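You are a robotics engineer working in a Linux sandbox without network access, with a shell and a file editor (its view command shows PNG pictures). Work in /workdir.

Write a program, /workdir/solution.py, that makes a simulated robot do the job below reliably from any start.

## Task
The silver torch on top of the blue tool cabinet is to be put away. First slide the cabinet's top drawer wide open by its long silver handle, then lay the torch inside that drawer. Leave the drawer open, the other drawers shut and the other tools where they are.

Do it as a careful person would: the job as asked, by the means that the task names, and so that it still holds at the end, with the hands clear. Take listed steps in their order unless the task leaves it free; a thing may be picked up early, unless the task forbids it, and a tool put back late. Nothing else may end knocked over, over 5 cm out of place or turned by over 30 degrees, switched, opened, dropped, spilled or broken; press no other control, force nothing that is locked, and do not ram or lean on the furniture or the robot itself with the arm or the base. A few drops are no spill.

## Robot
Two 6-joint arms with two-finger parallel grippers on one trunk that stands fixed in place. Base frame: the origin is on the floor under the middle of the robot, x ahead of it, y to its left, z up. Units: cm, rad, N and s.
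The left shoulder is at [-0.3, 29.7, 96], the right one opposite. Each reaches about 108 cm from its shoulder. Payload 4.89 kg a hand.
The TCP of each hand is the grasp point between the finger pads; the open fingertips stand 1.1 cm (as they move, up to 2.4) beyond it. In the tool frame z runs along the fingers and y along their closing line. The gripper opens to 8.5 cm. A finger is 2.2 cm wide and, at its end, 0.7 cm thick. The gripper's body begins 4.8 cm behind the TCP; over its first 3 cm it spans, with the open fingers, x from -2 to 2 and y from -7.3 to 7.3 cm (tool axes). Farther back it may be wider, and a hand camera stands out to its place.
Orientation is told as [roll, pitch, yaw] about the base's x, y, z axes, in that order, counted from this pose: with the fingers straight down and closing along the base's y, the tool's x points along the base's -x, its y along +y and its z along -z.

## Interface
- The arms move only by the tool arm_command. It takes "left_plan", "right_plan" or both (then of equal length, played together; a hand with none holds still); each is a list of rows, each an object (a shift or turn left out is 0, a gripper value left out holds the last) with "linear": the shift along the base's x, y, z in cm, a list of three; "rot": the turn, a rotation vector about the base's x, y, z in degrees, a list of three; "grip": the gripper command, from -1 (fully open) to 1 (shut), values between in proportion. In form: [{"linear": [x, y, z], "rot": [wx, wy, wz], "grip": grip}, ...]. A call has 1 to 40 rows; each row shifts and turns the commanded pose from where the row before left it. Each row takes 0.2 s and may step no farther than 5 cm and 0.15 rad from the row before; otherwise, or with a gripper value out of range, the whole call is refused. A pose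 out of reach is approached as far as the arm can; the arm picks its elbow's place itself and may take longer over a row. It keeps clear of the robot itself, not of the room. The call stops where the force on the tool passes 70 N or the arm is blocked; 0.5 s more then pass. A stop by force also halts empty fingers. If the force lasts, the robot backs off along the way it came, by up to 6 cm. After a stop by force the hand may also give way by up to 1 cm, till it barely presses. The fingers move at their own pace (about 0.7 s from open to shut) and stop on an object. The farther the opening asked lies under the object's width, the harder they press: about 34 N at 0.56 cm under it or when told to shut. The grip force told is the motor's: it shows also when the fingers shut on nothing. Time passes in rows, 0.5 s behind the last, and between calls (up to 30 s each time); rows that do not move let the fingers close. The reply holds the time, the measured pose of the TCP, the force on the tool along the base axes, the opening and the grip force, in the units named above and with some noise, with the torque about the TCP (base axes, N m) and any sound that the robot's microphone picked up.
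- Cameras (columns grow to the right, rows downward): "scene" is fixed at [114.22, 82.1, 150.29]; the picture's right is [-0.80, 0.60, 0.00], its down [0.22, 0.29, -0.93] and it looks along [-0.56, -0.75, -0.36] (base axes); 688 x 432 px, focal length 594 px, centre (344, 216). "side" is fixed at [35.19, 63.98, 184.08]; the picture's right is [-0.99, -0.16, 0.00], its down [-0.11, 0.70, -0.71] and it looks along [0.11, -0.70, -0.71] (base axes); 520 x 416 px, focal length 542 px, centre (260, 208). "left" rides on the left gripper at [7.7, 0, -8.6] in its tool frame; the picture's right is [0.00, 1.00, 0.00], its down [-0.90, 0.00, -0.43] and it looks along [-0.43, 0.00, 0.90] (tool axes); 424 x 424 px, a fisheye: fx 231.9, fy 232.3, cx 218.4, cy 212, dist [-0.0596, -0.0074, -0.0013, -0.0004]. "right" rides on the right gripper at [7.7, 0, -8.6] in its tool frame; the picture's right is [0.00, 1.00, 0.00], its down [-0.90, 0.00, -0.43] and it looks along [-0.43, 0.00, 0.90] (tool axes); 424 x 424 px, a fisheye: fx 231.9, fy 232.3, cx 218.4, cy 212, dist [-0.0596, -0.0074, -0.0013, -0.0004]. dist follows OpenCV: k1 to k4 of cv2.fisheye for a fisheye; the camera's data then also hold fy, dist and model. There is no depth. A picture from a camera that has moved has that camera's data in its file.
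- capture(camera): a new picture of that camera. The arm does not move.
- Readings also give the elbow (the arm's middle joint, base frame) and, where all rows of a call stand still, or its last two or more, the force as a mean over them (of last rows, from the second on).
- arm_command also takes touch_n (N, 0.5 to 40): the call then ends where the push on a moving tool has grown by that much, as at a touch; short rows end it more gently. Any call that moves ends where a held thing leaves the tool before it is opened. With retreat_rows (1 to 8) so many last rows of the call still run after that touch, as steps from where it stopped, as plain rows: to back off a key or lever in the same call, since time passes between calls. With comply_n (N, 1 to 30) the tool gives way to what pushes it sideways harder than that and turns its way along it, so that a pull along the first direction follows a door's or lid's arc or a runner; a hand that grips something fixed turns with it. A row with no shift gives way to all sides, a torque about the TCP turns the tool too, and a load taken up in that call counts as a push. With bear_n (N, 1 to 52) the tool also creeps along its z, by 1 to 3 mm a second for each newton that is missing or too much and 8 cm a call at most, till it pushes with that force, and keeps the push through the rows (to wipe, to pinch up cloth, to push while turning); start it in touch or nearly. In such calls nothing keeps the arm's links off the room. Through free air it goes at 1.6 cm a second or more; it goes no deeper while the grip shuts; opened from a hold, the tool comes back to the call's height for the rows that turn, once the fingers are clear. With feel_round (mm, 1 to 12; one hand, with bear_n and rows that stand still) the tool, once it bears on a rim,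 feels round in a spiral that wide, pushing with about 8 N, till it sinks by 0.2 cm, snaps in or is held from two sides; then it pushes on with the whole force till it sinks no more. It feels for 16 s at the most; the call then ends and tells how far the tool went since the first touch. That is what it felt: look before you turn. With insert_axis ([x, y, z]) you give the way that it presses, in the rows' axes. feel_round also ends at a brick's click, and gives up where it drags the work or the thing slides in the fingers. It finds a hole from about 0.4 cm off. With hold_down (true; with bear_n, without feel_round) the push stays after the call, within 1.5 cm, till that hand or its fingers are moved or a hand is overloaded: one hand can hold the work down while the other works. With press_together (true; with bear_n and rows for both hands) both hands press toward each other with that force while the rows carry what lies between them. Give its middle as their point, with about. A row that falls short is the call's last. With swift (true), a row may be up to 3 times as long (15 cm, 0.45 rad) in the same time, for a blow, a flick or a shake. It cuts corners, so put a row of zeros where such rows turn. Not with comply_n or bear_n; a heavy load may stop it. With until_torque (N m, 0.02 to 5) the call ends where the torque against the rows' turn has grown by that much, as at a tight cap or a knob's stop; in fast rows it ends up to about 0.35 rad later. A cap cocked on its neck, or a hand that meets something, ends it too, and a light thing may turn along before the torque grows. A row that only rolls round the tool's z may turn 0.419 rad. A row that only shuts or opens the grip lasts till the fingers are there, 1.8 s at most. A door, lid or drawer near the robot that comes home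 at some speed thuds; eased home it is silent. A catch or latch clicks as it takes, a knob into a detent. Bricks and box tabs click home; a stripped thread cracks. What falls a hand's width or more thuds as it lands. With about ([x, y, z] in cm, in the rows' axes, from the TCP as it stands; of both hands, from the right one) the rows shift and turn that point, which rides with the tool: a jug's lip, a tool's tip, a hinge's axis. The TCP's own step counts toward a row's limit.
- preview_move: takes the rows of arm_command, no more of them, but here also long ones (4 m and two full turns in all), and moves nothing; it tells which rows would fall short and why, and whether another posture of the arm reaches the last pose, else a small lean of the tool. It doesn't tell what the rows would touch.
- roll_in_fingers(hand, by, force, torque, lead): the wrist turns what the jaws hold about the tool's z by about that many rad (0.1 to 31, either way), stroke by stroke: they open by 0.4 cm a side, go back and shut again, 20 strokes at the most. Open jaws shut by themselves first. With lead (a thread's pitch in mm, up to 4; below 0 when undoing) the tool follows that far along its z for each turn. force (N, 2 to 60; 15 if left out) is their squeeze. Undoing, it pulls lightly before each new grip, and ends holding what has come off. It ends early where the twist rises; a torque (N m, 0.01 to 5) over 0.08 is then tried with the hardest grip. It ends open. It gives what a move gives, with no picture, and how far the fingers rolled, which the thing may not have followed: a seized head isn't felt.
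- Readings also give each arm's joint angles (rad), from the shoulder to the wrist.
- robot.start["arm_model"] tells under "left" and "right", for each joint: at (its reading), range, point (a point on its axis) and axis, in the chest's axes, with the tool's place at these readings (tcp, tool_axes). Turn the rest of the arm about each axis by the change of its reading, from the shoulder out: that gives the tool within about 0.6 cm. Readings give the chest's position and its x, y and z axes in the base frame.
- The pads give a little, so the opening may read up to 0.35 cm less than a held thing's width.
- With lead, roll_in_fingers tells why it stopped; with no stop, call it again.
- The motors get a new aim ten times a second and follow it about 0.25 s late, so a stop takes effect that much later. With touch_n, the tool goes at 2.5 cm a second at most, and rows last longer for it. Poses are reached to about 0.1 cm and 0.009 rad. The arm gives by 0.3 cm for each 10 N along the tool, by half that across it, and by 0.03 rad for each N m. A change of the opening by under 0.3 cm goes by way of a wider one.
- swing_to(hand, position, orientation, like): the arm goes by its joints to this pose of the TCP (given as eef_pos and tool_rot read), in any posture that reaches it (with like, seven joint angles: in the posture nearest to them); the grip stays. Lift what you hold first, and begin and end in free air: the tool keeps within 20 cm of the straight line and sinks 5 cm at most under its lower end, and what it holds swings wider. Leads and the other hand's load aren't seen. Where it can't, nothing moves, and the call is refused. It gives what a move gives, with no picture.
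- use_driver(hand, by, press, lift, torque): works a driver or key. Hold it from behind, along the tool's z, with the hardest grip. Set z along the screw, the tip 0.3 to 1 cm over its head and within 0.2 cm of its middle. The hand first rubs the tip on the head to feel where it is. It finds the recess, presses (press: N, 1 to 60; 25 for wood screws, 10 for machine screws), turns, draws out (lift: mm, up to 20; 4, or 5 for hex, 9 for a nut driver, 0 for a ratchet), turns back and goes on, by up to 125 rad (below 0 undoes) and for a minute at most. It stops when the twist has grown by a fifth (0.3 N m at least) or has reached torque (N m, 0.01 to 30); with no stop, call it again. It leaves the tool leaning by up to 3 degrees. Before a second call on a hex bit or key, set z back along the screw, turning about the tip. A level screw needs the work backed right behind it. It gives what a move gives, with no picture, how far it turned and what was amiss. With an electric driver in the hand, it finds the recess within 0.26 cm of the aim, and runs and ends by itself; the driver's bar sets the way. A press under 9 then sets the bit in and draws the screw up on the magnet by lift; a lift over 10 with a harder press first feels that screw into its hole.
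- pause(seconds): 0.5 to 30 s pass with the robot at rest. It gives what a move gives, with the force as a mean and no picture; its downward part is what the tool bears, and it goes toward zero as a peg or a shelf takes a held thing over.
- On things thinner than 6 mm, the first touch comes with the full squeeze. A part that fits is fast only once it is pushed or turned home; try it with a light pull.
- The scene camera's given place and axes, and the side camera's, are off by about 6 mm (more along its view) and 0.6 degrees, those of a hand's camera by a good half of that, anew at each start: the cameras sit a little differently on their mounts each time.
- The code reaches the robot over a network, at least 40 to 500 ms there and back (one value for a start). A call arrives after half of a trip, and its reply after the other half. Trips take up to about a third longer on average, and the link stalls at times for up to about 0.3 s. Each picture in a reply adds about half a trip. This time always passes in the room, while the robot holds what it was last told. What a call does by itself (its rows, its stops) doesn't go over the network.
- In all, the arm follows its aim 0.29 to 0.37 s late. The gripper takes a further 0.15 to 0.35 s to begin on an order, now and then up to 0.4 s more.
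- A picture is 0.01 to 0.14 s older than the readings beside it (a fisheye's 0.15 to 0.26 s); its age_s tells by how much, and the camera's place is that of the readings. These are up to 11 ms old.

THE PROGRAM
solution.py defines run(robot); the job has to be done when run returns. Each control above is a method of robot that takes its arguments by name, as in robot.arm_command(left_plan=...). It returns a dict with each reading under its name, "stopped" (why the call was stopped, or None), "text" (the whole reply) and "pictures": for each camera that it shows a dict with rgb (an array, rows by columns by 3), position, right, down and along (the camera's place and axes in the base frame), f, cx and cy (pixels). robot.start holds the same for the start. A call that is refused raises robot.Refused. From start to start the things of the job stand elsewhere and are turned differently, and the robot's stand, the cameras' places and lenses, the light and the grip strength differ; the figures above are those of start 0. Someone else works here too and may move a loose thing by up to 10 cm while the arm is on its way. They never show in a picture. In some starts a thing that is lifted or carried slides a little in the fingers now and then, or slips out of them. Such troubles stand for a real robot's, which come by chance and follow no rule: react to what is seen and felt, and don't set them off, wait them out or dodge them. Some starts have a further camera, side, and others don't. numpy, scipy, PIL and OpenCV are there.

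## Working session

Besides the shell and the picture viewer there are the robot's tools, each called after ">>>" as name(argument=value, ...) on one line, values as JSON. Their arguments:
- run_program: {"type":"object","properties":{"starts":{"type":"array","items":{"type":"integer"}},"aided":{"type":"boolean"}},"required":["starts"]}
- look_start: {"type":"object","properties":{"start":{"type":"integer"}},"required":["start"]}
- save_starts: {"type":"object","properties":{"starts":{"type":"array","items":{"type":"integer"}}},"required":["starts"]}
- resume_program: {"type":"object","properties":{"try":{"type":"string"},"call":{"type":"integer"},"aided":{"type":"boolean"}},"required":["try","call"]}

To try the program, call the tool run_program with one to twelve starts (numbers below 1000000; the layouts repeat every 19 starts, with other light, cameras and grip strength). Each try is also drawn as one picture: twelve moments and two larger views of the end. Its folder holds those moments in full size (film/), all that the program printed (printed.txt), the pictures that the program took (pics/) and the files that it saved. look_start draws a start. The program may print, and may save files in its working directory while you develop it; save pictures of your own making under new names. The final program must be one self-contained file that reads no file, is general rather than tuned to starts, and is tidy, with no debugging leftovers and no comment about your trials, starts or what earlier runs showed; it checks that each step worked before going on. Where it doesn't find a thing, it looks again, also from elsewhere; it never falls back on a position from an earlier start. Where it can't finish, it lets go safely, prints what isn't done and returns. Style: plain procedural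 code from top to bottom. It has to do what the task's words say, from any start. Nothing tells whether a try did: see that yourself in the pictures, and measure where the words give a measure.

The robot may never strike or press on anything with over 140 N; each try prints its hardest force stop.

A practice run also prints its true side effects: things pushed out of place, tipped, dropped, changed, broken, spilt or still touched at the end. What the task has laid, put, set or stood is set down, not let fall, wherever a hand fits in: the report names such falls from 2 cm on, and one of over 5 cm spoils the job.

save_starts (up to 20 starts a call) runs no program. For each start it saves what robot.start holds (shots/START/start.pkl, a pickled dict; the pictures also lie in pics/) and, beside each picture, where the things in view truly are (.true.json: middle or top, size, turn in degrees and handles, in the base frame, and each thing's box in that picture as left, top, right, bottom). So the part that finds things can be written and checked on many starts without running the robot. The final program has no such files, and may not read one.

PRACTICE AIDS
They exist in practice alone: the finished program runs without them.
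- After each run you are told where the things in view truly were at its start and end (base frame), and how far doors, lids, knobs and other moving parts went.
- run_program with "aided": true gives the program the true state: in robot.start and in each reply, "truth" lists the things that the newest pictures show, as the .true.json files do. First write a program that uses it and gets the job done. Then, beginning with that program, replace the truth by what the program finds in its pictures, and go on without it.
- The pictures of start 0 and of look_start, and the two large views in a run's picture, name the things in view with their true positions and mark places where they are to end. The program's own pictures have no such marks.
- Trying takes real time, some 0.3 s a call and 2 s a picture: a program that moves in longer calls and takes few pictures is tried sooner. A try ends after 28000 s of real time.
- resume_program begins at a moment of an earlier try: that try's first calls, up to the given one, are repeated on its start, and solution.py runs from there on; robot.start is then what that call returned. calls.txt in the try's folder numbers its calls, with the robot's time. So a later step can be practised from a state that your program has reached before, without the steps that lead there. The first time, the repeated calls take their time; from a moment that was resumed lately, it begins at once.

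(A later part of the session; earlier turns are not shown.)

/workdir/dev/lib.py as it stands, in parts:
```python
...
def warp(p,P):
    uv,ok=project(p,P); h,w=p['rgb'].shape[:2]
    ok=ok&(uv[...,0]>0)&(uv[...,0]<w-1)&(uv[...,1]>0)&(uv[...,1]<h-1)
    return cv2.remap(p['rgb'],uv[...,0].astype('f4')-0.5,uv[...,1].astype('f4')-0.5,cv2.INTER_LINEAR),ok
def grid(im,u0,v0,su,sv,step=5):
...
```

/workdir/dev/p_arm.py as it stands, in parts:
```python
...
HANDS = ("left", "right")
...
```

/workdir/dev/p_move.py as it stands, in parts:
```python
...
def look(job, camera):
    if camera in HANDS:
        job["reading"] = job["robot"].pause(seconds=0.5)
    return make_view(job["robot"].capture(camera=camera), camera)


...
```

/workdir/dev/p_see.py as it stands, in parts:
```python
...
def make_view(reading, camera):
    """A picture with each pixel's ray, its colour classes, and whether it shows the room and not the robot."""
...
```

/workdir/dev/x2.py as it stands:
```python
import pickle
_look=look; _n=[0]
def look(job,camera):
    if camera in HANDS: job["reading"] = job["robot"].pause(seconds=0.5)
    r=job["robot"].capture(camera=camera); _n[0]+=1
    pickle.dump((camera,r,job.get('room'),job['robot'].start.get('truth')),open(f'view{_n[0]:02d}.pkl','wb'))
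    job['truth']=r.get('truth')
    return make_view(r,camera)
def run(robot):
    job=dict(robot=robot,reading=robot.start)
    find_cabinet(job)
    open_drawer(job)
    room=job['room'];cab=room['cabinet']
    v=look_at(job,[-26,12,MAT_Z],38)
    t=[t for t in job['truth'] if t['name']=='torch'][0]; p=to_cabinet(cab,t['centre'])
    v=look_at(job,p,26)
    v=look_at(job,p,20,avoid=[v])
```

>>> run_program(starts=[0,10,12,17], aided=true)

```text
start 0: the program crashed; ended at 15 s after 7 calls; force stops 0; side effects: none; picture: runs/006_start0/film.png
truly, at the start (base frame, cm): top tool cabinet drawer middle [82.1, -18.4, 87.2], slid to 0.0 (shut 0.0, open 37.5); torch middle [71.1, -32.6, 98.2], turned -23.0 degrees
truly, at the end (base frame, cm): top tool cabinet drawer middle [82.1, -18.4, 87.2], slid to 0.0 (shut 0.0, open 37.5); torch middle [71.1, -32.6, 98.2], turned -23.0 degrees; hex key set middle [92.9, -32.1, 97.4], turned 35.0 degrees; spanner middle [94.1, -9.2, 96.4], turned -35.0 degrees; duct tape middle [105.4, -24.7, 98.4], turned -45.0 degrees
truly, parts that move: top tool cabinet drawer slides from 0 (shut) to 375 (open) mm: 0 at the start, 0 to 0 on the way, 0 at the end
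DBG coarse [70.0203793  -6.59593768  2.36921007]
DBG travel right [[0.03, -0.11, 1.43, 1.32, 1.57, 0.03], [0.1, 0.46, 0.74, 1.48, 1.45, 2.73]]
Traceback (most recent call last):
  File "solution.py", line 701, in run
    find_cabinet(job)
    ~~~~~~~~~~~~^^^^^
  File "solution.py", line 570, in find_cabinet
    close.append(look_at(job, [-14, 0, MAT_Z], 42, avoid=close))
                 ~~~~~~~^^^^^^^^^^^^^^^^^^^^^^^^^^^^^^^^^^^^^^^
  File "solution.py", line 547, in look_at
    return look(job, hand)
  File "solution.py", line 698, in look
    return make_view(r,camera)
  File "solution.py", line 232, in make_view
    _, _, middles, radii = forward(hand, joints(reading, hand))
                                         ~~~~~~^^^^^^^^^^^^^^^
  File "solution.py", line 98, in joints
    return np.delete(np.array(reading[hand + "_joint angles"], float), 2)
                              ~~~~~~~^^^^^^^^^^^^^^^^^^^^^^^^
KeyError: 'left_joint angles'

start 10: the program crashed; ended at 15 s after 9 calls; force stops 0; side effects: none; picture: runs/006_start10/film.png
truly, at the start (base frame, cm): top tool cabinet drawer middle [71.1, 55.0, 87.2], slid to 0.0 (shut 0.0, open 37.5); torch middle [89.2, 28.0, 98.2], turned -4.0 degrees; penetrating oil can middle [65.3, -19.2, 145.3], turned -76.0 degrees
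truly, at the end (base frame, cm): top tool cabinet drawer middle [71.1, 55.0, 87.2], slid to 0.0 (shut 0.0, open 37.5); torch middle [89.2, 28.0, 98.2], turned -4.0 degrees; hex key set middle [80.6, 53.0, 97.4], turned 80.0 degrees; spanner middle [73.0, 70.0, 96.4], turned 10.0 degrees; duct tape middle [92.0, 67.0, 98.4], turned 0.0 degrees; penetrating oil can middle [65.3, -19.2, 145.3], turned -76.0 degrees
truly, parts that move: top tool cabinet drawer slides from 0 (shut) to 375 (open) mm: 0 at the start, 0 to 0 on the way, 0 at the end
DBG coarse [55.16432243 55.49111919  3.13718223]
DBG travel left [[-0.75, -0.55, 1.59, 1.04, 1.57, -0.75], [-0.62, -0.56, 1.55, 1.18, 1.5, -0.85], [-0.49, -0.52, 1.52, 1.24, 1.63, -1.06], [-0.24, 0.37, 0.83, 1.27, 1.86, -1.82]]
Traceback (most recent call last):
  File "solution.py", line 701, in run
    find_cabinet(job)
    ~~~~~~~~~~~~^^^^^
  File "solution.py", line 570, in find_cabinet
    close.append(look_at(job, [-14, 0, MAT_Z], 42, avoid=close))
                 ~~~~~~~^^^^^^^^^^^^^^^^^^^^^^^^^^^^^^^^^^^^^^^
  File "solution.py", line 547, in look_at
    return look(job, hand)
  File "solution.py", line 698, in look
    return make_view(r,camera)
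  File "solution.py", line 232, in make_view
    _, _, middles, radii = forward(hand, joints(reading, hand))
                                         ~~~~~~^^^^^^^^^^^^^^^
  File "solution.py", line 98, in joints
    return np.delete(np.array(reading[hand + "_joint angles"], float), 2)
                              ~~~~~~~^^^^^^^^^^^^^^^^^^^^^^^^
KeyError: 'left_joint angles'

start 12: the program crashed; ended at 11 s after 5 calls; force stops 0; side effects: none; picture: runs/006_start12/film.png
truly, at the start (base frame, cm): top tool cabinet drawer middle [55.0, -71.1, 87.2], slid to 0.0 (shut 0.0, open 37.5); torch middle [33.8, -72.8, 98.2], turned -140.0 degrees
truly, at the end (base frame, cm): top tool cabinet drawer middle [55.0, -71.1, 87.2], slid to 0.0 (shut 0.0, open 37.5); torch middle [33.8, -72.8, 98.2], turned -140.0 degrees; hex key set middle [60.0, -73.0, 97.4], turned -10.0 degrees; spanner middle [70.0, -73.0, 96.4], turned -80.0 degrees; duct tape middle [67.0, -92.0, 98.4], turned -90.0 degrees
truly, parts that move: top tool cabinet drawer slides from 0 (shut) to 375 (open) mm: 0 at the start, 0 to 0 on the way, 0 at the end
DBG coarse [ 55.09793047 -54.27642753   1.59294122]
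DBG travel right [[-0.38, -0.37, 1.49, 1.12, 1.57, -0.38], [-0.51, 0.22, 1.01, 1.23, 1.87, -1.56]]
Traceback (most recent call last):
  File "solution.py", line 701, in run
    find_cabinet(job)
    ~~~~~~~~~~~~^^^^^
  File "solution.py", line 570, in find_cabinet
    close.append(look_at(job, [-14, 0, MAT_Z], 42, avoid=close))
                 ~~~~~~~^^^^^^^^^^^^^^^^^^^^^^^^^^^^^^^^^^^^^^^
  File "solution.py", line 547, in look_at
    return look(job, hand)
  File "solution.py", line 698, in look
    return make_view(r,camera)
  File "solution.py", line 232, in make_view
    _, _, middles, radii = forward(hand, joints(reading, hand))
                                         ~~~~~~^^^^^^^^^^^^^^^
  File "solution.py", line 98, in joints
    return np.delete(np.array(reading[hand + "_joint angles"], float), 2)
                              ~~~~~~~^^^^^^^^^^^^^^^^^^^^^^^^
KeyError: 'left_joint angles'

start 17: the program crashed; ended at 15 s after 6 calls; force stops 0; side effects: none; picture: runs/006_start17/film.png
truly, at the start (base frame, cm): top tool cabinet drawer middle [75.0, 26.1, 87.2], slid to 0.0 (shut 0.0, open 37.5); torch middle [95.1, 44.9, 98.2], turned -85.0 degrees; spanner middle [60.0, 28.0, 96.4], turned 100.0 degrees; duct tape middle [63.0, 47.0, 98.4], turned 90.0 degrees; hex key set middle [77.0, 33.7, 97.4], turned 170.0 degrees
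truly, at the end (base frame, cm): top tool cabinet drawer middle [75.0, 26.1, 87.2], slid to 0.0 (shut 0.0, open 37.5); torch middle [95.1, 44.9, 98.2], turned -85.0 degrees; hex key set middle [77.0, 33.7, 97.4], turned 170.0 degrees; spanner middle [60.0, 28.0, 96.4], turned 100.0 degrees; duct tape middle [63.0, 47.0, 98.4], turned 90.0 degrees
truly, parts that move: top tool cabinet drawer slides from 0 (shut) to 375 (open) mm: 0 at the start, 0 to 0 on the way, 0 at the end
DBG coarse [74.73121535  9.99891119  4.71925761]
DBG travel left [[0.13, -0.03, 1.43, 1.4, 1.57, 0.13], [-0.09, 0.36, 0.86, 1.35, 1.3, 2.02]]
Traceback (most recent call last):
  File "solution.py", line 701, in run
    find_cabinet(job)
    ~~~~~~~~~~~~^^^^^
  File "solution.py", line 570, in find_cabinet
    close.append(look_at(job, [-14, 0, MAT_Z], 42, avoid=close))
                 ~~~~~~~^^^^^^^^^^^^^^^^^^^^^^^^^^^^^^^^^^^^^^^
  File "solution.py", line 547, in look_at
    return look(job, hand)
  File "solution.py", line 698, in look
    return make_view(r,camera)
  File "solution.py", line 232, in make_view
    _, _, middles, radii = forward(hand, joints(reading, hand))
                                         ~~~~~~^^^^^^^^^^^^^^^
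  File "solution.py", line 98, in joints
    return np.delete(np.array(reading[hand + "_joint angles"], float), 2)
                              ~~~~~~~^^^^^^^^^^^^^^^^^^^^^^^^
KeyError: 'left_joint angles'
```

```bash
cd /workdir/dev; python3 - <<'E'
s=open('p_move.py').read()
s=s.replace('''    if camera in HANDS:
        job["reading"] = job["robot"].pause(seconds=0.5)
    return make_view(job["robot"].capture(camera=camera), camera)
''','''    """A view from a camera, once the arms have come to rest."""
    job["reading"] = job["robot"].pause(seconds=0.5)
    return make_view(dict(job["reading"], pictures=job["robot"].capture(camera=camera)["pictures"]), camera)
''')
open('p_move.py','w').write(s)
s=open('x2.py').read()
s=s.replace('''    if camera in HANDS: job["reading"] = job["robot"].pause(seconds=0.5)
    r=job["robot"].capture(camera=camera); _n[0]+=1''','''    job["reading"] = job["robot"].pause(seconds=0.5)
    r=job["robot"].capture(camera=camera); _n[0]+=1
    r=dict(job['reading'],pictures=r['pictures'],truth=r.get('truth'))''')
open('x2.py','w').write(s)
E
cat p_head.py p_arm.py p_room.py p_see.py p_move.py p_drawer.py x2.py > ../solution.py
```

```text
(no output)
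```

>>> run_program(starts=[0,10,12,17], aided=true)

```text
start 0: the program ran to its end; ended at 112 s after 58 calls; force stops 0; side effects: none; picture: runs/007_start0/film.png
truly, at the start (base frame, cm): top tool cabinet drawer middle [82.1, -18.4, 87.2], slid to 0.0 (shut 0.0, open 37.5); torch middle [71.1, -32.6, 98.2], turned -23.0 degrees
truly, at the end (base frame, cm): top tool cabinet drawer middle [55.6, 8.1, 87.2], slid to 37.5 (shut 0.0, open 37.5); torch middle [71.1, -32.6, 98.2], turned -23.0 degrees; top tool cabinet drawer inside top [61.9, 1.7, 85.2], turned -135.0 degrees; hex key set middle [92.9, -32.1, 97.4], turned 35.0 degrees; spanner middle [94.1, -9.2, 96.4], turned -35.0 degrees; duct tape middle [105.4, -24.7, 98.4], turned -45.0 degrees; second tool cabinet drawer middle [82.1, -18.4, 77.9], slid to 0.0 (shut 0.0, open 37.5); third tool cabinet drawer middle [82.1, -18.4, 68.5], slid to 0.0 (shut 0.0, open 37.5)
truly, parts that move: top tool cabinet drawer slides from 0 (shut) to 375 (open) mm: 0 at the start, 0 to 375 on the way, 375 at the end; second tool cabinet drawer slides from 0 (shut) to 375 (open) mm: 0 at the start, 0 to 0 on the way, 0 at the end; third tool cabinet drawer slides from 0 (shut) to 375 (open) mm: 0 at the start, 0 to 0 on the way, 0 at the end; fourth tool cabinet drawer slides from 0 (shut) to 375 (open) mm: 0 at the start, 0 to 0 on the way, 0 at the end; vice screw bar turns from 0 (shut) to 200 (open) degrees: -0 at the start, -0 to -0 on the way, -0 at the end
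DBG coarse [70.0203793  -6.59593768  2.36921007]
DBG travel right [[0.03, -0.11, 1.43, 1.32, 1.57, 0.03], [0.1, 0.46, 0.74, 1.48, 1.45, 2.73]]
DBG fine [70.39763403 -6.80866877  2.35639492] 27837.625 0.8306763248985438
DBG travel right [[0.1, 0.47, 0.74, 1.48, 1.45, 2.73], [0.23, 0.46, 0.76, 1.47, 1.75, -1.86]]
DBG fine [70.50694068 -6.93104439  2.35787226] 51637.1796875 0.7471197234681328
DBG pull 4.0 0.4 {'hand': 'left', 'wrist': -1, 'side': 1, 'slant': np.float64(-0.3490658503988659), 'along': np.float64(-15.0)}
DBG travel left [[0.47, -0.13, 1.39, 1.26, 1.57, 0.48], [0.18, 0.53, 1.8, 0.96, -0.96, 1.57], [0.23, 0.59, 1.84, 0.86, -1.37, 1.57]]
DBG felt 0.14910944057937225 False
DBG pulled 1.9875607568724762 None [2.8, -4.1, -0.1] 2.34 34.3
DBG pulled 18.887412768696244 None [0.0, -2.9, -0.5] 2.34 34.0
DBG pulled 35.03064972592554 None [0.9, -4.1, -1.9] 2.34 33.8
DBG pulled 37.68932002671975 stopped in row 13 (left hand): the force on the tool changed by as much as was asked; the commanded pose now lies on the row's line, as far along as the tool got [1.7, -1.5, 0.0] 2.34 34.0
DBG travel left [[-0.64, 0.12, 2.68, 1.25, -0.49, 1.6], [-0.74, 0.39, 2.6, 1.9, -0.79, 1.32], [-0.6, -0.1, 1.4, 1.3, 1.57, -0.6]]
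DBG travel right [[0.23, 0.46, 0.76, 1.48, 1.76, -1.86], [0.75, 0.56, 0.58, 1.07, 1.86, -1.33]]
DBG seen 36.75 37.5
DBG travel right [[0.75, 0.56, 0.58, 1.07, 1.86, -1.33], [0.07, 0.57, 0.65, 1.35, 1.84, -2.04]]
DBG travel right [[0.08, 0.57, 0.65, 1.36, 1.84, -2.04], [0.12, 0.44, 1.06, 1.46, 1.87, -1.44]]
DBG travel right [[0.12, 0.44, 1.06, 1.46, 1.87, -1.44], [0.01, 0.59, 0.93, 1.36, 1.71, 0.04]]

start 10: the program ran to its end; ended at 151 s after 86 calls; force stops 0; side effects: none; picture: runs/007_start10/film.png
truly, at the start (base frame, cm): top tool cabinet drawer middle [71.1, 55.0, 87.2], slid to 0.0 (shut 0.0, open 37.5); torch middle [89.2, 28.0, 98.2], turned -4.0 degrees; penetrating oil can middle [65.3, -19.2, 145.3], turned -76.0 degrees
truly, at the end (base frame, cm): top tool cabinet drawer middle [33.6, 55.0, 87.2], slid to 37.5 (shut 0.0, open 37.5); torch middle [89.2, 28.0, 98.2], turned -4.0 degrees; top tool cabinet drawer inside top [42.6, 55.0, 85.2], turned -90.0 degrees; hex key set middle [80.6, 53.0, 97.4], turned 80.0 degrees; duct tape middle [92.0, 67.0, 98.4], turned 0.0 degrees; second tool cabinet drawer middle [71.1, 55.0, 77.9], slid to 0.0 (shut 0.0, open 37.5); spanner middle [73.0, 70.0, 96.4], turned 10.0 degrees
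truly, parts that move: top tool cabinet drawer slides from 0 (shut) to 375 (open) mm: 0 at the start, 0 to 375 on the way, 375 at the end; second tool cabinet drawer slides from 0 (shut) to 375 (open) mm: 0 at the start, 0 to 0 on the way, 0 at the end; third tool cabinet drawer slides from 0 (shut) to 375 (open) mm: 0 at the start, 0 to 0 on the way, 0 at the end; fourth tool cabinet drawer slides from 0 (shut) to 375 (open) mm: 0 at the start, 0 to 0 on the way, 0 at the end
DBG coarse [55.16432243 55.49111919  3.13718223]
DBG travel left [[-0.75, -0.55, 1.59, 1.04, 1.57, -0.75], [-0.62, -0.56, 1.55, 1.18, 1.5, -0.85], [-0.49, -0.52, 1.52, 1.24, 1.63, -1.06], [-0.24, 0.37, 0.83, 1.27, 1.86, -1.82]]
DBG fine [54.89664455 54.31216973  3.14003451] 28065.4921875 0.8436436164216792
DBG travel left [[-0.24, 0.37, 0.83, 1.27, 1.87, -1.82], [-0.6, 0.32, 0.87, 1.17, 1.27, 1.49]]
DBG fine [54.56243668 54.85225682  3.14813009] 50373.6796875 0.7329106180253452
DBG pull 2.2 1.1 {'hand': 'right', 'wrist': -1, 'side': -1, 'slant': np.float64(-0.6981317007977318), 'along': np.float64(25.0)}
DBG travel left [[-0.6, 0.32, 0.87, 1.17, 1.27, 1.49], [0.12, -0.25, 0.98, 1.03, 1.46, 1.45], [0.77, -0.66, 1.33, 1.07, 1.66, 1.09], [1.0, -0.7, 1.4, 0.7, 1.57, 1.0]]
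DBG travel right [[0.75, 0.2, 1.16, 1.36, 1.57, 0.75], [0.89, 0.67, 1.69, 0.79, -1.76, 1.57]]
DBG felt 0.11032520648649946 False
DBG pulled 1.8303538257740541 None [4.4, 0.6, -0.5] 2.36 32.9
DBG pulled 18.900185179467734 None [3.7, 2.6, 0.5] 2.36 32.6
DBG pulled 35.039840284649294 None [4.0, 6.8, 0.5] 2.36 32.6
DBG pulled 37.70984860343639 stopped in row 14 (right hand): the force on the tool changed by as much as was asked; the commanded pose now lies on the row's line, as far along as the tool got [1.2, 0.4, 0.5] 2.44 32.5
DBG travel right [[1.52, 0.65, 1.73, 0.81, -2.39, 1.56], [1.52, 0.57, 1.72, 0.88, -2.33, 1.55], [1.04, 0.27, 2.0, 1.48, -1.29, 1.05], [1.0, -0.1, 1.4, 1.3, 1.57, 1.0]]
DBG travel right [[1.0, -0.1, 1.4, 1.3, 1.57, 1.0], [0.82, 0.5, 1.26, 1.8, 1.3, 1.69], [1.0, 0.68, 0.61, 1.72, 1.31, 2.63]]
DBG seen 37.5 37.5
DBG travel right [[1.0, 0.68, 0.61, 1.72, 1.31, 2.63], [0.88, 0.45, 0.72, 1.41, 1.37, 2.17], [0.8, -0.1, 0.8, 0.7, 1.57, 0.8]]
DBG travel left [[1.0, -0.7, 1.4, 0.7, 1.57, 1.0], [0.07, 0.51, 0.81, 1.43, 2.02, -1.51]]
DBG travel left [[0.07, 0.51, 0.81, 1.43, 2.02, -1.51], [0.09, 0.65, 0.81, 1.7, 1.74, -2.55]]
DBG travel left [[0.09, 0.65, 0.81, 1.7, 1.74, -2.55], [-0.04, 0.71, 0.79, 1.65, 1.5, 2.04]]

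start 12: the program ran to its end; ended at 110 s after 61 calls; force stops 0; side effects: none; picture: runs/007_start12/film.png
truly, at the start (base frame, cm): top tool cabinet drawer middle [55.0, -71.1, 87.2], slid to 0.0 (shut 0.0, open 37.5); torch middle [33.8, -72.8, 98.2], turned -140.0 degrees
truly, at the end (base frame, cm): top tool cabinet drawer middle [55.0, -33.6, 87.2], slid to 37.5 (shut 0.0, open 37.5); torch middle [33.8, -72.8, 98.2], turned -140.0 degrees; top tool cabinet drawer inside top [55.0, -42.6, 85.2], turned -180.0 degrees; hex key set middle [60.0, -73.0, 97.4], turned -10.0 degrees; spanner middle [70.0, -73.0, 96.4], turned -80.0 degrees; second tool cabinet drawer middle [55.0, -71.1, 77.9], slid to 0.0 (shut 0.0, open 37.5); duct tape middle [67.0, -92.0, 98.4], turned -90.0 degrees; third tool cabinet drawer middle [55.0, -71.1, 68.5], slid to 0.0 (shut 0.0, open 37.5)
truly, parts that move: top tool cabinet drawer slides from 0 (shut) to 375 (open) mm: 0 at the start, 0 to 375 on the way, 375 at the end; second tool cabinet drawer slides from 0 (shut) to 375 (open) mm: 0 at the start, 0 to 0 on the way, 0 at the end; third tool cabinet drawer slides from 0 (shut) to 375 (open) mm: 0 at the start, 0 to 0 on the way, 0 at the end; fourth tool cabinet drawer slides from 0 (shut) to 375 (open) mm: 0 at the start, 0 to 0 on the way, 0 at the end
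DBG coarse [ 55.09793047 -54.27642753   1.59294122]
DBG travel right [[-0.38, -0.37, 1.49, 1.12, 1.57, -0.38], [-0.51, 0.22, 1.01, 1.23, 1.87, -1.56]]
DBG fine [ 55.39405572 -54.53284116   1.57931726] 25775.51171875 0.7230968893774897
DBG travel right [[-0.52, 0.22, 1.01, 1.22, 1.87, -1.56], [-0.94, 0.21, 0.98, 1.07, 1.3, 1.14]]
DBG fine [ 55.19880135 -54.64986734   1.57779153] 48751.5078125 0.7306606888605792
DBG pull 4.3 0.3 {'hand': 'left', 'wrist': -1, 'side': 1, 'slant': np.float64(-0.17453292519943295), 'along': np.float64(15.0)}
DBG travel right [[-0.94, 0.21, 0.98, 1.08, 1.3, 1.14], [-0.4, -0.1, 1.1, 1.0, 1.57, -0.4]]
DBG travel left [[0.67, 0.1, 1.27, 1.37, 1.57, 0.67], [0.72, 0.34, 1.26, 1.17, 0.79, 0.99], [0.96, 0.95, 1.13, 0.51, -1.15, 1.57]]
DBG felt 0.1403111532867909 False
DBG pulled 1.9204075061714154 None [0.5, -5.7, 0.9] 2.36 26.3
DBG pulled 18.860062997409862 None [5.6, -3.7, 0.2] 2.36 27.2
DBG pulled 34.96973879573362 None [8.3, -4.3, 0.2] 2.36 26.8
DBG pulled 37.689602295703395 stopped in row 14 (left hand): the force on the tool changed by as much as was asked; the commanded pose now lies on the row's line, as far along as the tool got [1.2, -0.7, -0.2] 2.36 26.3
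DBG travel left [[0.5, 0.46, 2.1, 1.02, -0.66, 1.59], [0.45, 0.22, 2.15, 1.17, -0.22, 1.47], [0.6, -0.7, 2.0, 1.3, 1.57, 0.6]]
DBG travel right [[-0.4, -0.1, 1.1, 1.0, 1.57, -0.4], [-0.1, 0.2, 1.03, 0.93, 1.6, -0.1]]
DBG seen 37.25 37.5
DBG travel right [[-0.1, 0.2, 1.03, 0.93, 1.6, -0.09], [-0.66, 0.25, 1.12, 1.22, 2.05, -1.14]]
DBG travel right [[-0.66, 0.26, 1.12, 1.22, 2.05, -1.14], [-0.68, 0.02, 1.6, 1.47, 2.02, -1.16], [-0.71, -0.08, 1.73, 1.53, 2.05, -1.19]]
DBG travel right [[-0.71, -0.08, 1.74, 1.53, 2.05, -1.19], [-0.51, -0.16, 1.46, 1.39, 2.01, -0.43], [-0.89, 0.08, 1.65, 1.46, 1.91, 0.26]]

start 17: the program ran to its end; ended at 112 s after 53 calls; force stops 0; side effects: none; picture: runs/007_start17/film.png
truly, at the start (base frame, cm): top tool cabinet drawer middle [75.0, 26.1, 87.2], slid to 0.0 (shut 0.0, open 37.5); torch middle [95.1, 44.9, 98.2], turned -85.0 degrees; spanner middle [60.0, 28.0, 96.4], turned 100.0 degrees; duct tape middle [63.0, 47.0, 98.4], turned 90.0 degrees; hex key set middle [77.0, 33.7, 97.4], turned 170.0 degrees
truly, at the end (base frame, cm): top tool cabinet drawer middle [75.0, -11.4, 87.2], slid to 37.5 (shut 0.0, open 37.5); torch middle [95.1, 44.9, 98.2], turned -85.0 degrees; top tool cabinet drawer inside top [75.0, -2.4, 85.2], turned 0.0 degrees; hex key set middle [77.0, 33.7, 97.4], turned 170.0 degrees; duct tape middle [63.0, 47.0, 98.4], turned 90.0 degrees; spanner middle [60.0, 28.0, 96.4], turned 100.0 degrees; second tool cabinet drawer middle [75.0, 26.1, 77.9], slid to 0.0 (shut 0.0, open 37.5)
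truly, parts that move: top tool cabinet drawer slides from 0 (shut) to 375 (open) mm: 0 at the start, 0 to 375 on the way, 375 at the end; second tool cabinet drawer slides from 0 (shut) to 375 (open) mm: 0 at the start, 0 to 0 on the way, 0 at the end; third tool cabinet drawer slides from 0 (shut) to 375 (open) mm: 0 at the start, 0 to 0 on the way, 0 at the end; fourth tool cabinet drawer slides from 0 (shut) to 375 (open) mm: 0 at the start, 0 to 0 on the way, 0 at the end
DBG coarse [74.73121535  9.99891119  4.71925761]
DBG travel left [[0.13, -0.03, 1.43, 1.4, 1.57, 0.13], [-0.09, 0.36, 0.86, 1.35, 1.3, 2.02]]
DBG fine [74.92983732  9.03405903  4.71255233] 17824.4921875 0.5837014830369716
DBG travel left [[-0.09, 0.36, 0.86, 1.34, 1.3, 2.02], [0.19, 0.37, 0.87, 1.47, 1.77, -2.45]]
DBG fine [75.20891161  9.42051641  4.71100533] 37678.83203125 0.5844261732897482
DBG pull 3.5 2.1 {'hand': 'right', 'wrist': 1, 'side': 1, 'slant': np.float64(-0.5235987755982988), 'along': np.float64(-10.0)}
DBG travel right [[0.22, 0.05, 1.39, 1.45, 1.57, 0.22], [0.12, 1.21, 0.59, 0.24, 0.4, -1.57]]
DBG felt -0.16401503410124585 False
DBG pulled 1.59598328114336 None [-0.9, 5.0, -0.1] 2.35 21.7
DBG pulled 18.695994585260287 None [-0.5, 3.6, -0.3] 2.35 21.9
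DBG pulled 35.03596510731446 None [-0.9, 4.0, 0.0] 2.35 21.8
DBG pulled 37.375976703879175 stopped in row 13 (right hand): the force on the tool changed by as much as was asked; the commanded pose now lies on the row's line, as far along as the tool got [0.3, 0.3, 0.1] 2.42 22.1
DBG travel right [[-0.33, 1.04, 0.95, 0.42, 0.84, -1.57], [-0.4, -0.1, 0.8, 0.7, 1.57, -0.4]]
DBG travel left [[0.19, 0.37, 0.87, 1.47, 1.76, -2.45], [0.5, 0.56, 0.79, 1.81, 1.66, -2.64]]
DBG seen 38.0 37.375976703879175
DBG travel left [[0.5, 0.56, 0.79, 1.81, 1.66, -2.64], [-0.01, 0.6, 0.63, 1.5, 1.72, -2.65]]
DBG travel left [[-0.01, 0.6, 0.63, 1.49, 1.71, -2.65], [-0.04, 0.78, 0.64, 1.71, 1.9, -2.73]]
DBG travel left [[-0.04, 0.78, 0.64, 1.7, 1.9, -2.73], [-0.07, 0.87, 0.58, 1.72, 1.81, -1.1]]
```

```bash
cd /workdir; python3 - <<'E'
import pickle,glob
from PIL import Image
im=Image.new('RGB',(424*4,424*3))
for k,i in enumerate((0,10,12,17)):
    fs=sorted(glob.glob(f'runs/007_start{i}/**/view*.pkl',recursive=True))
    for j,f in enumerate(fs[-3:]):
        c,r,room,_=pickle.load(open(f,'rb')); im.paste(Image.fromarray(r['pictures'][c]['rgb']),(424*k,424*j))
print(fs)
im.save('dev/z.png')
E
```

```text
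['runs/007_start17/view01.pkl', 'runs/007_start17/view02.pkl', 'runs/007_start17/view03.pkl', 'runs/007_start17/view04.pkl', 'runs/007_start17/view05.pkl', 'runs/007_start17/view06.pkl']
```

View /workdir/dev/z.png

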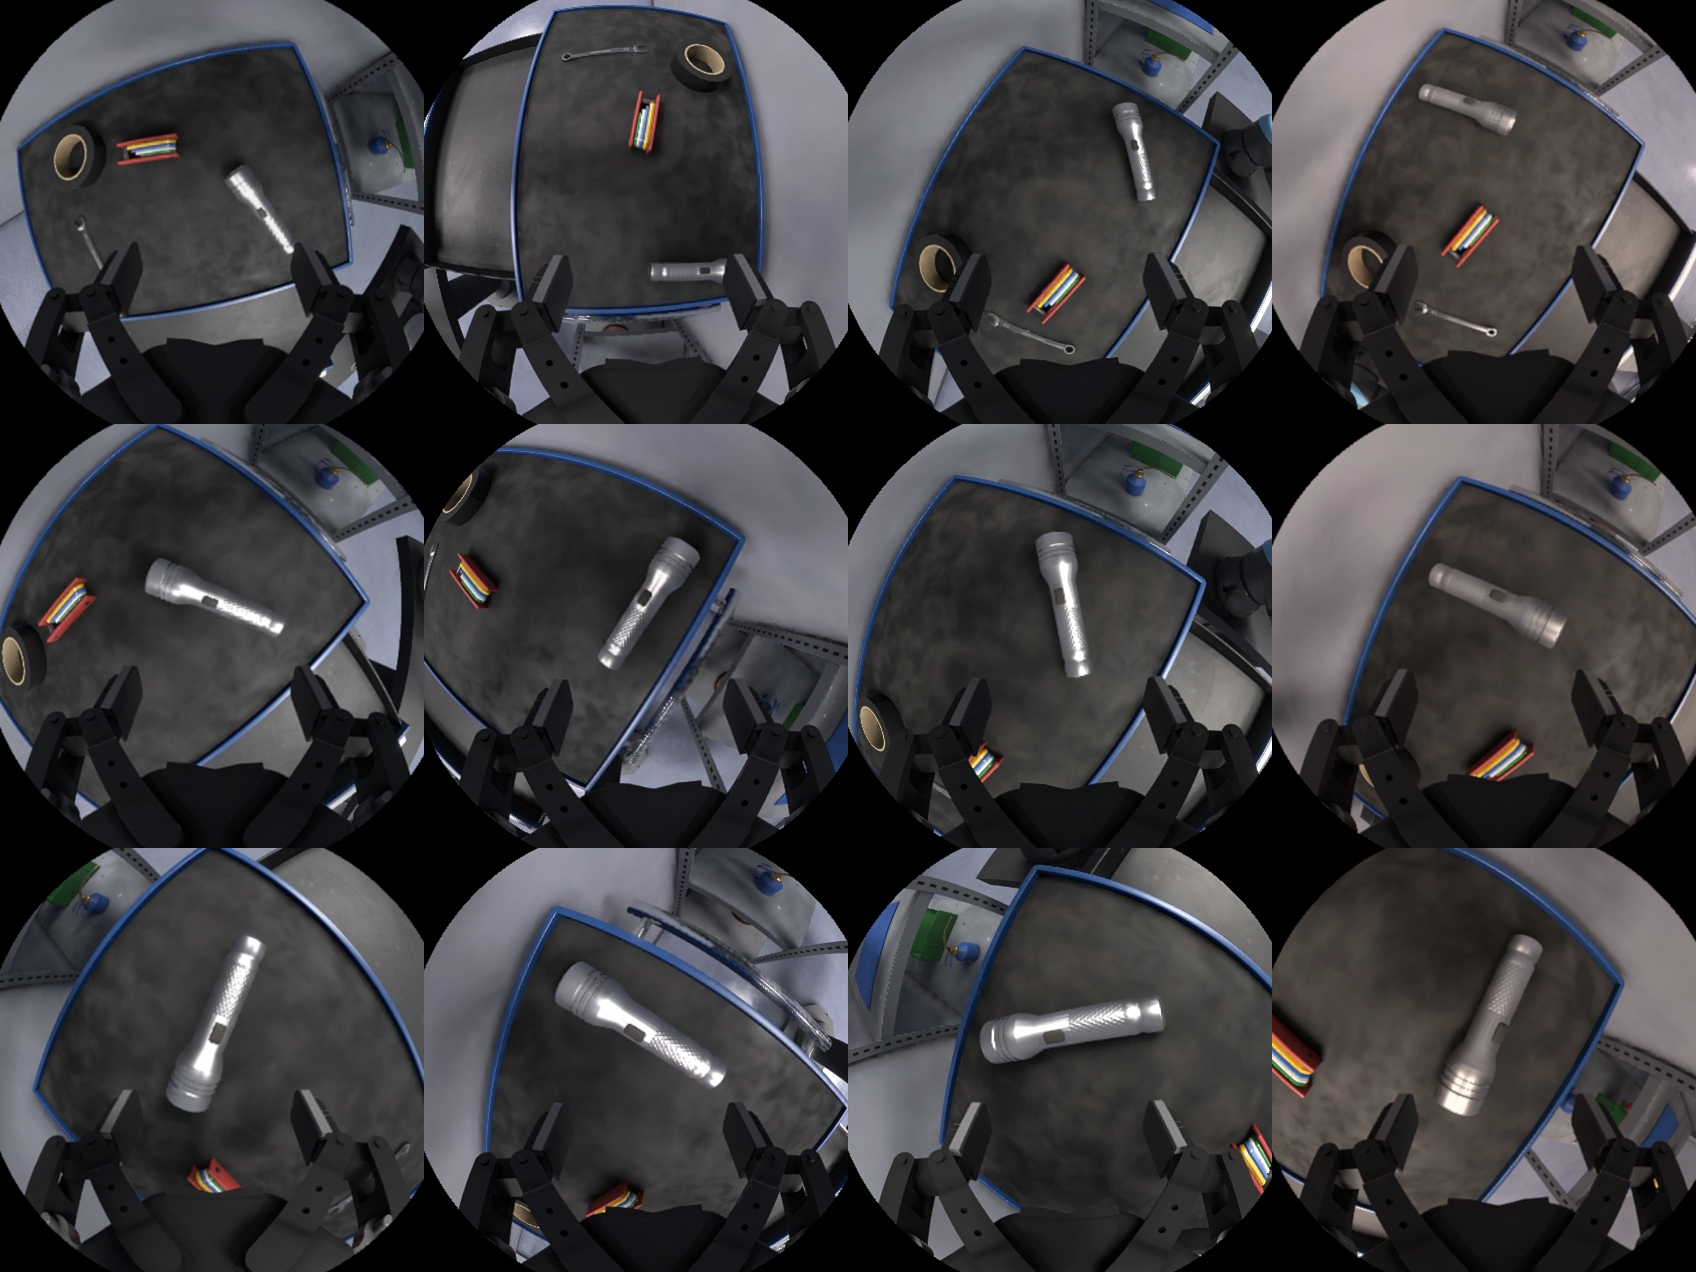

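```bash
cd /workdir/dev; cat > m5.py <<'E'
from lib import *
im=Image.new('RGB',(1200,640))
for k,(i,n) in enumerate(((0,6),(10,5),(12,6),(17,6))):
    c,r,room,_=pickle.load(open(f'../runs/007_start{i}/view0{n}.pkl','rb')); t=[t for t in r['truth'] if t['name']=='torch'][0]
    a=np.radians(t['yaw']);u=np.array([np.cos(a),np.sin(a),0]);v=np.array([-u[1],u[0],0])
    U,V=np.meshgrid(np.arange(-12,12,.04),np.arange(-6.4,6.4,.04)); P=np.array([*t['centre'][:2],97.9])+U[...,None]*(u+[0,0,.045])+V[...,None]*v
    im.paste(grid(warp(r['pictures'][c],P)[0],-12,-6.4,.04,.04,1),(600*(k%2),320*(k//2)))
im.save('z.png')
E
python3 m5.py
```

```text
(no output)
```

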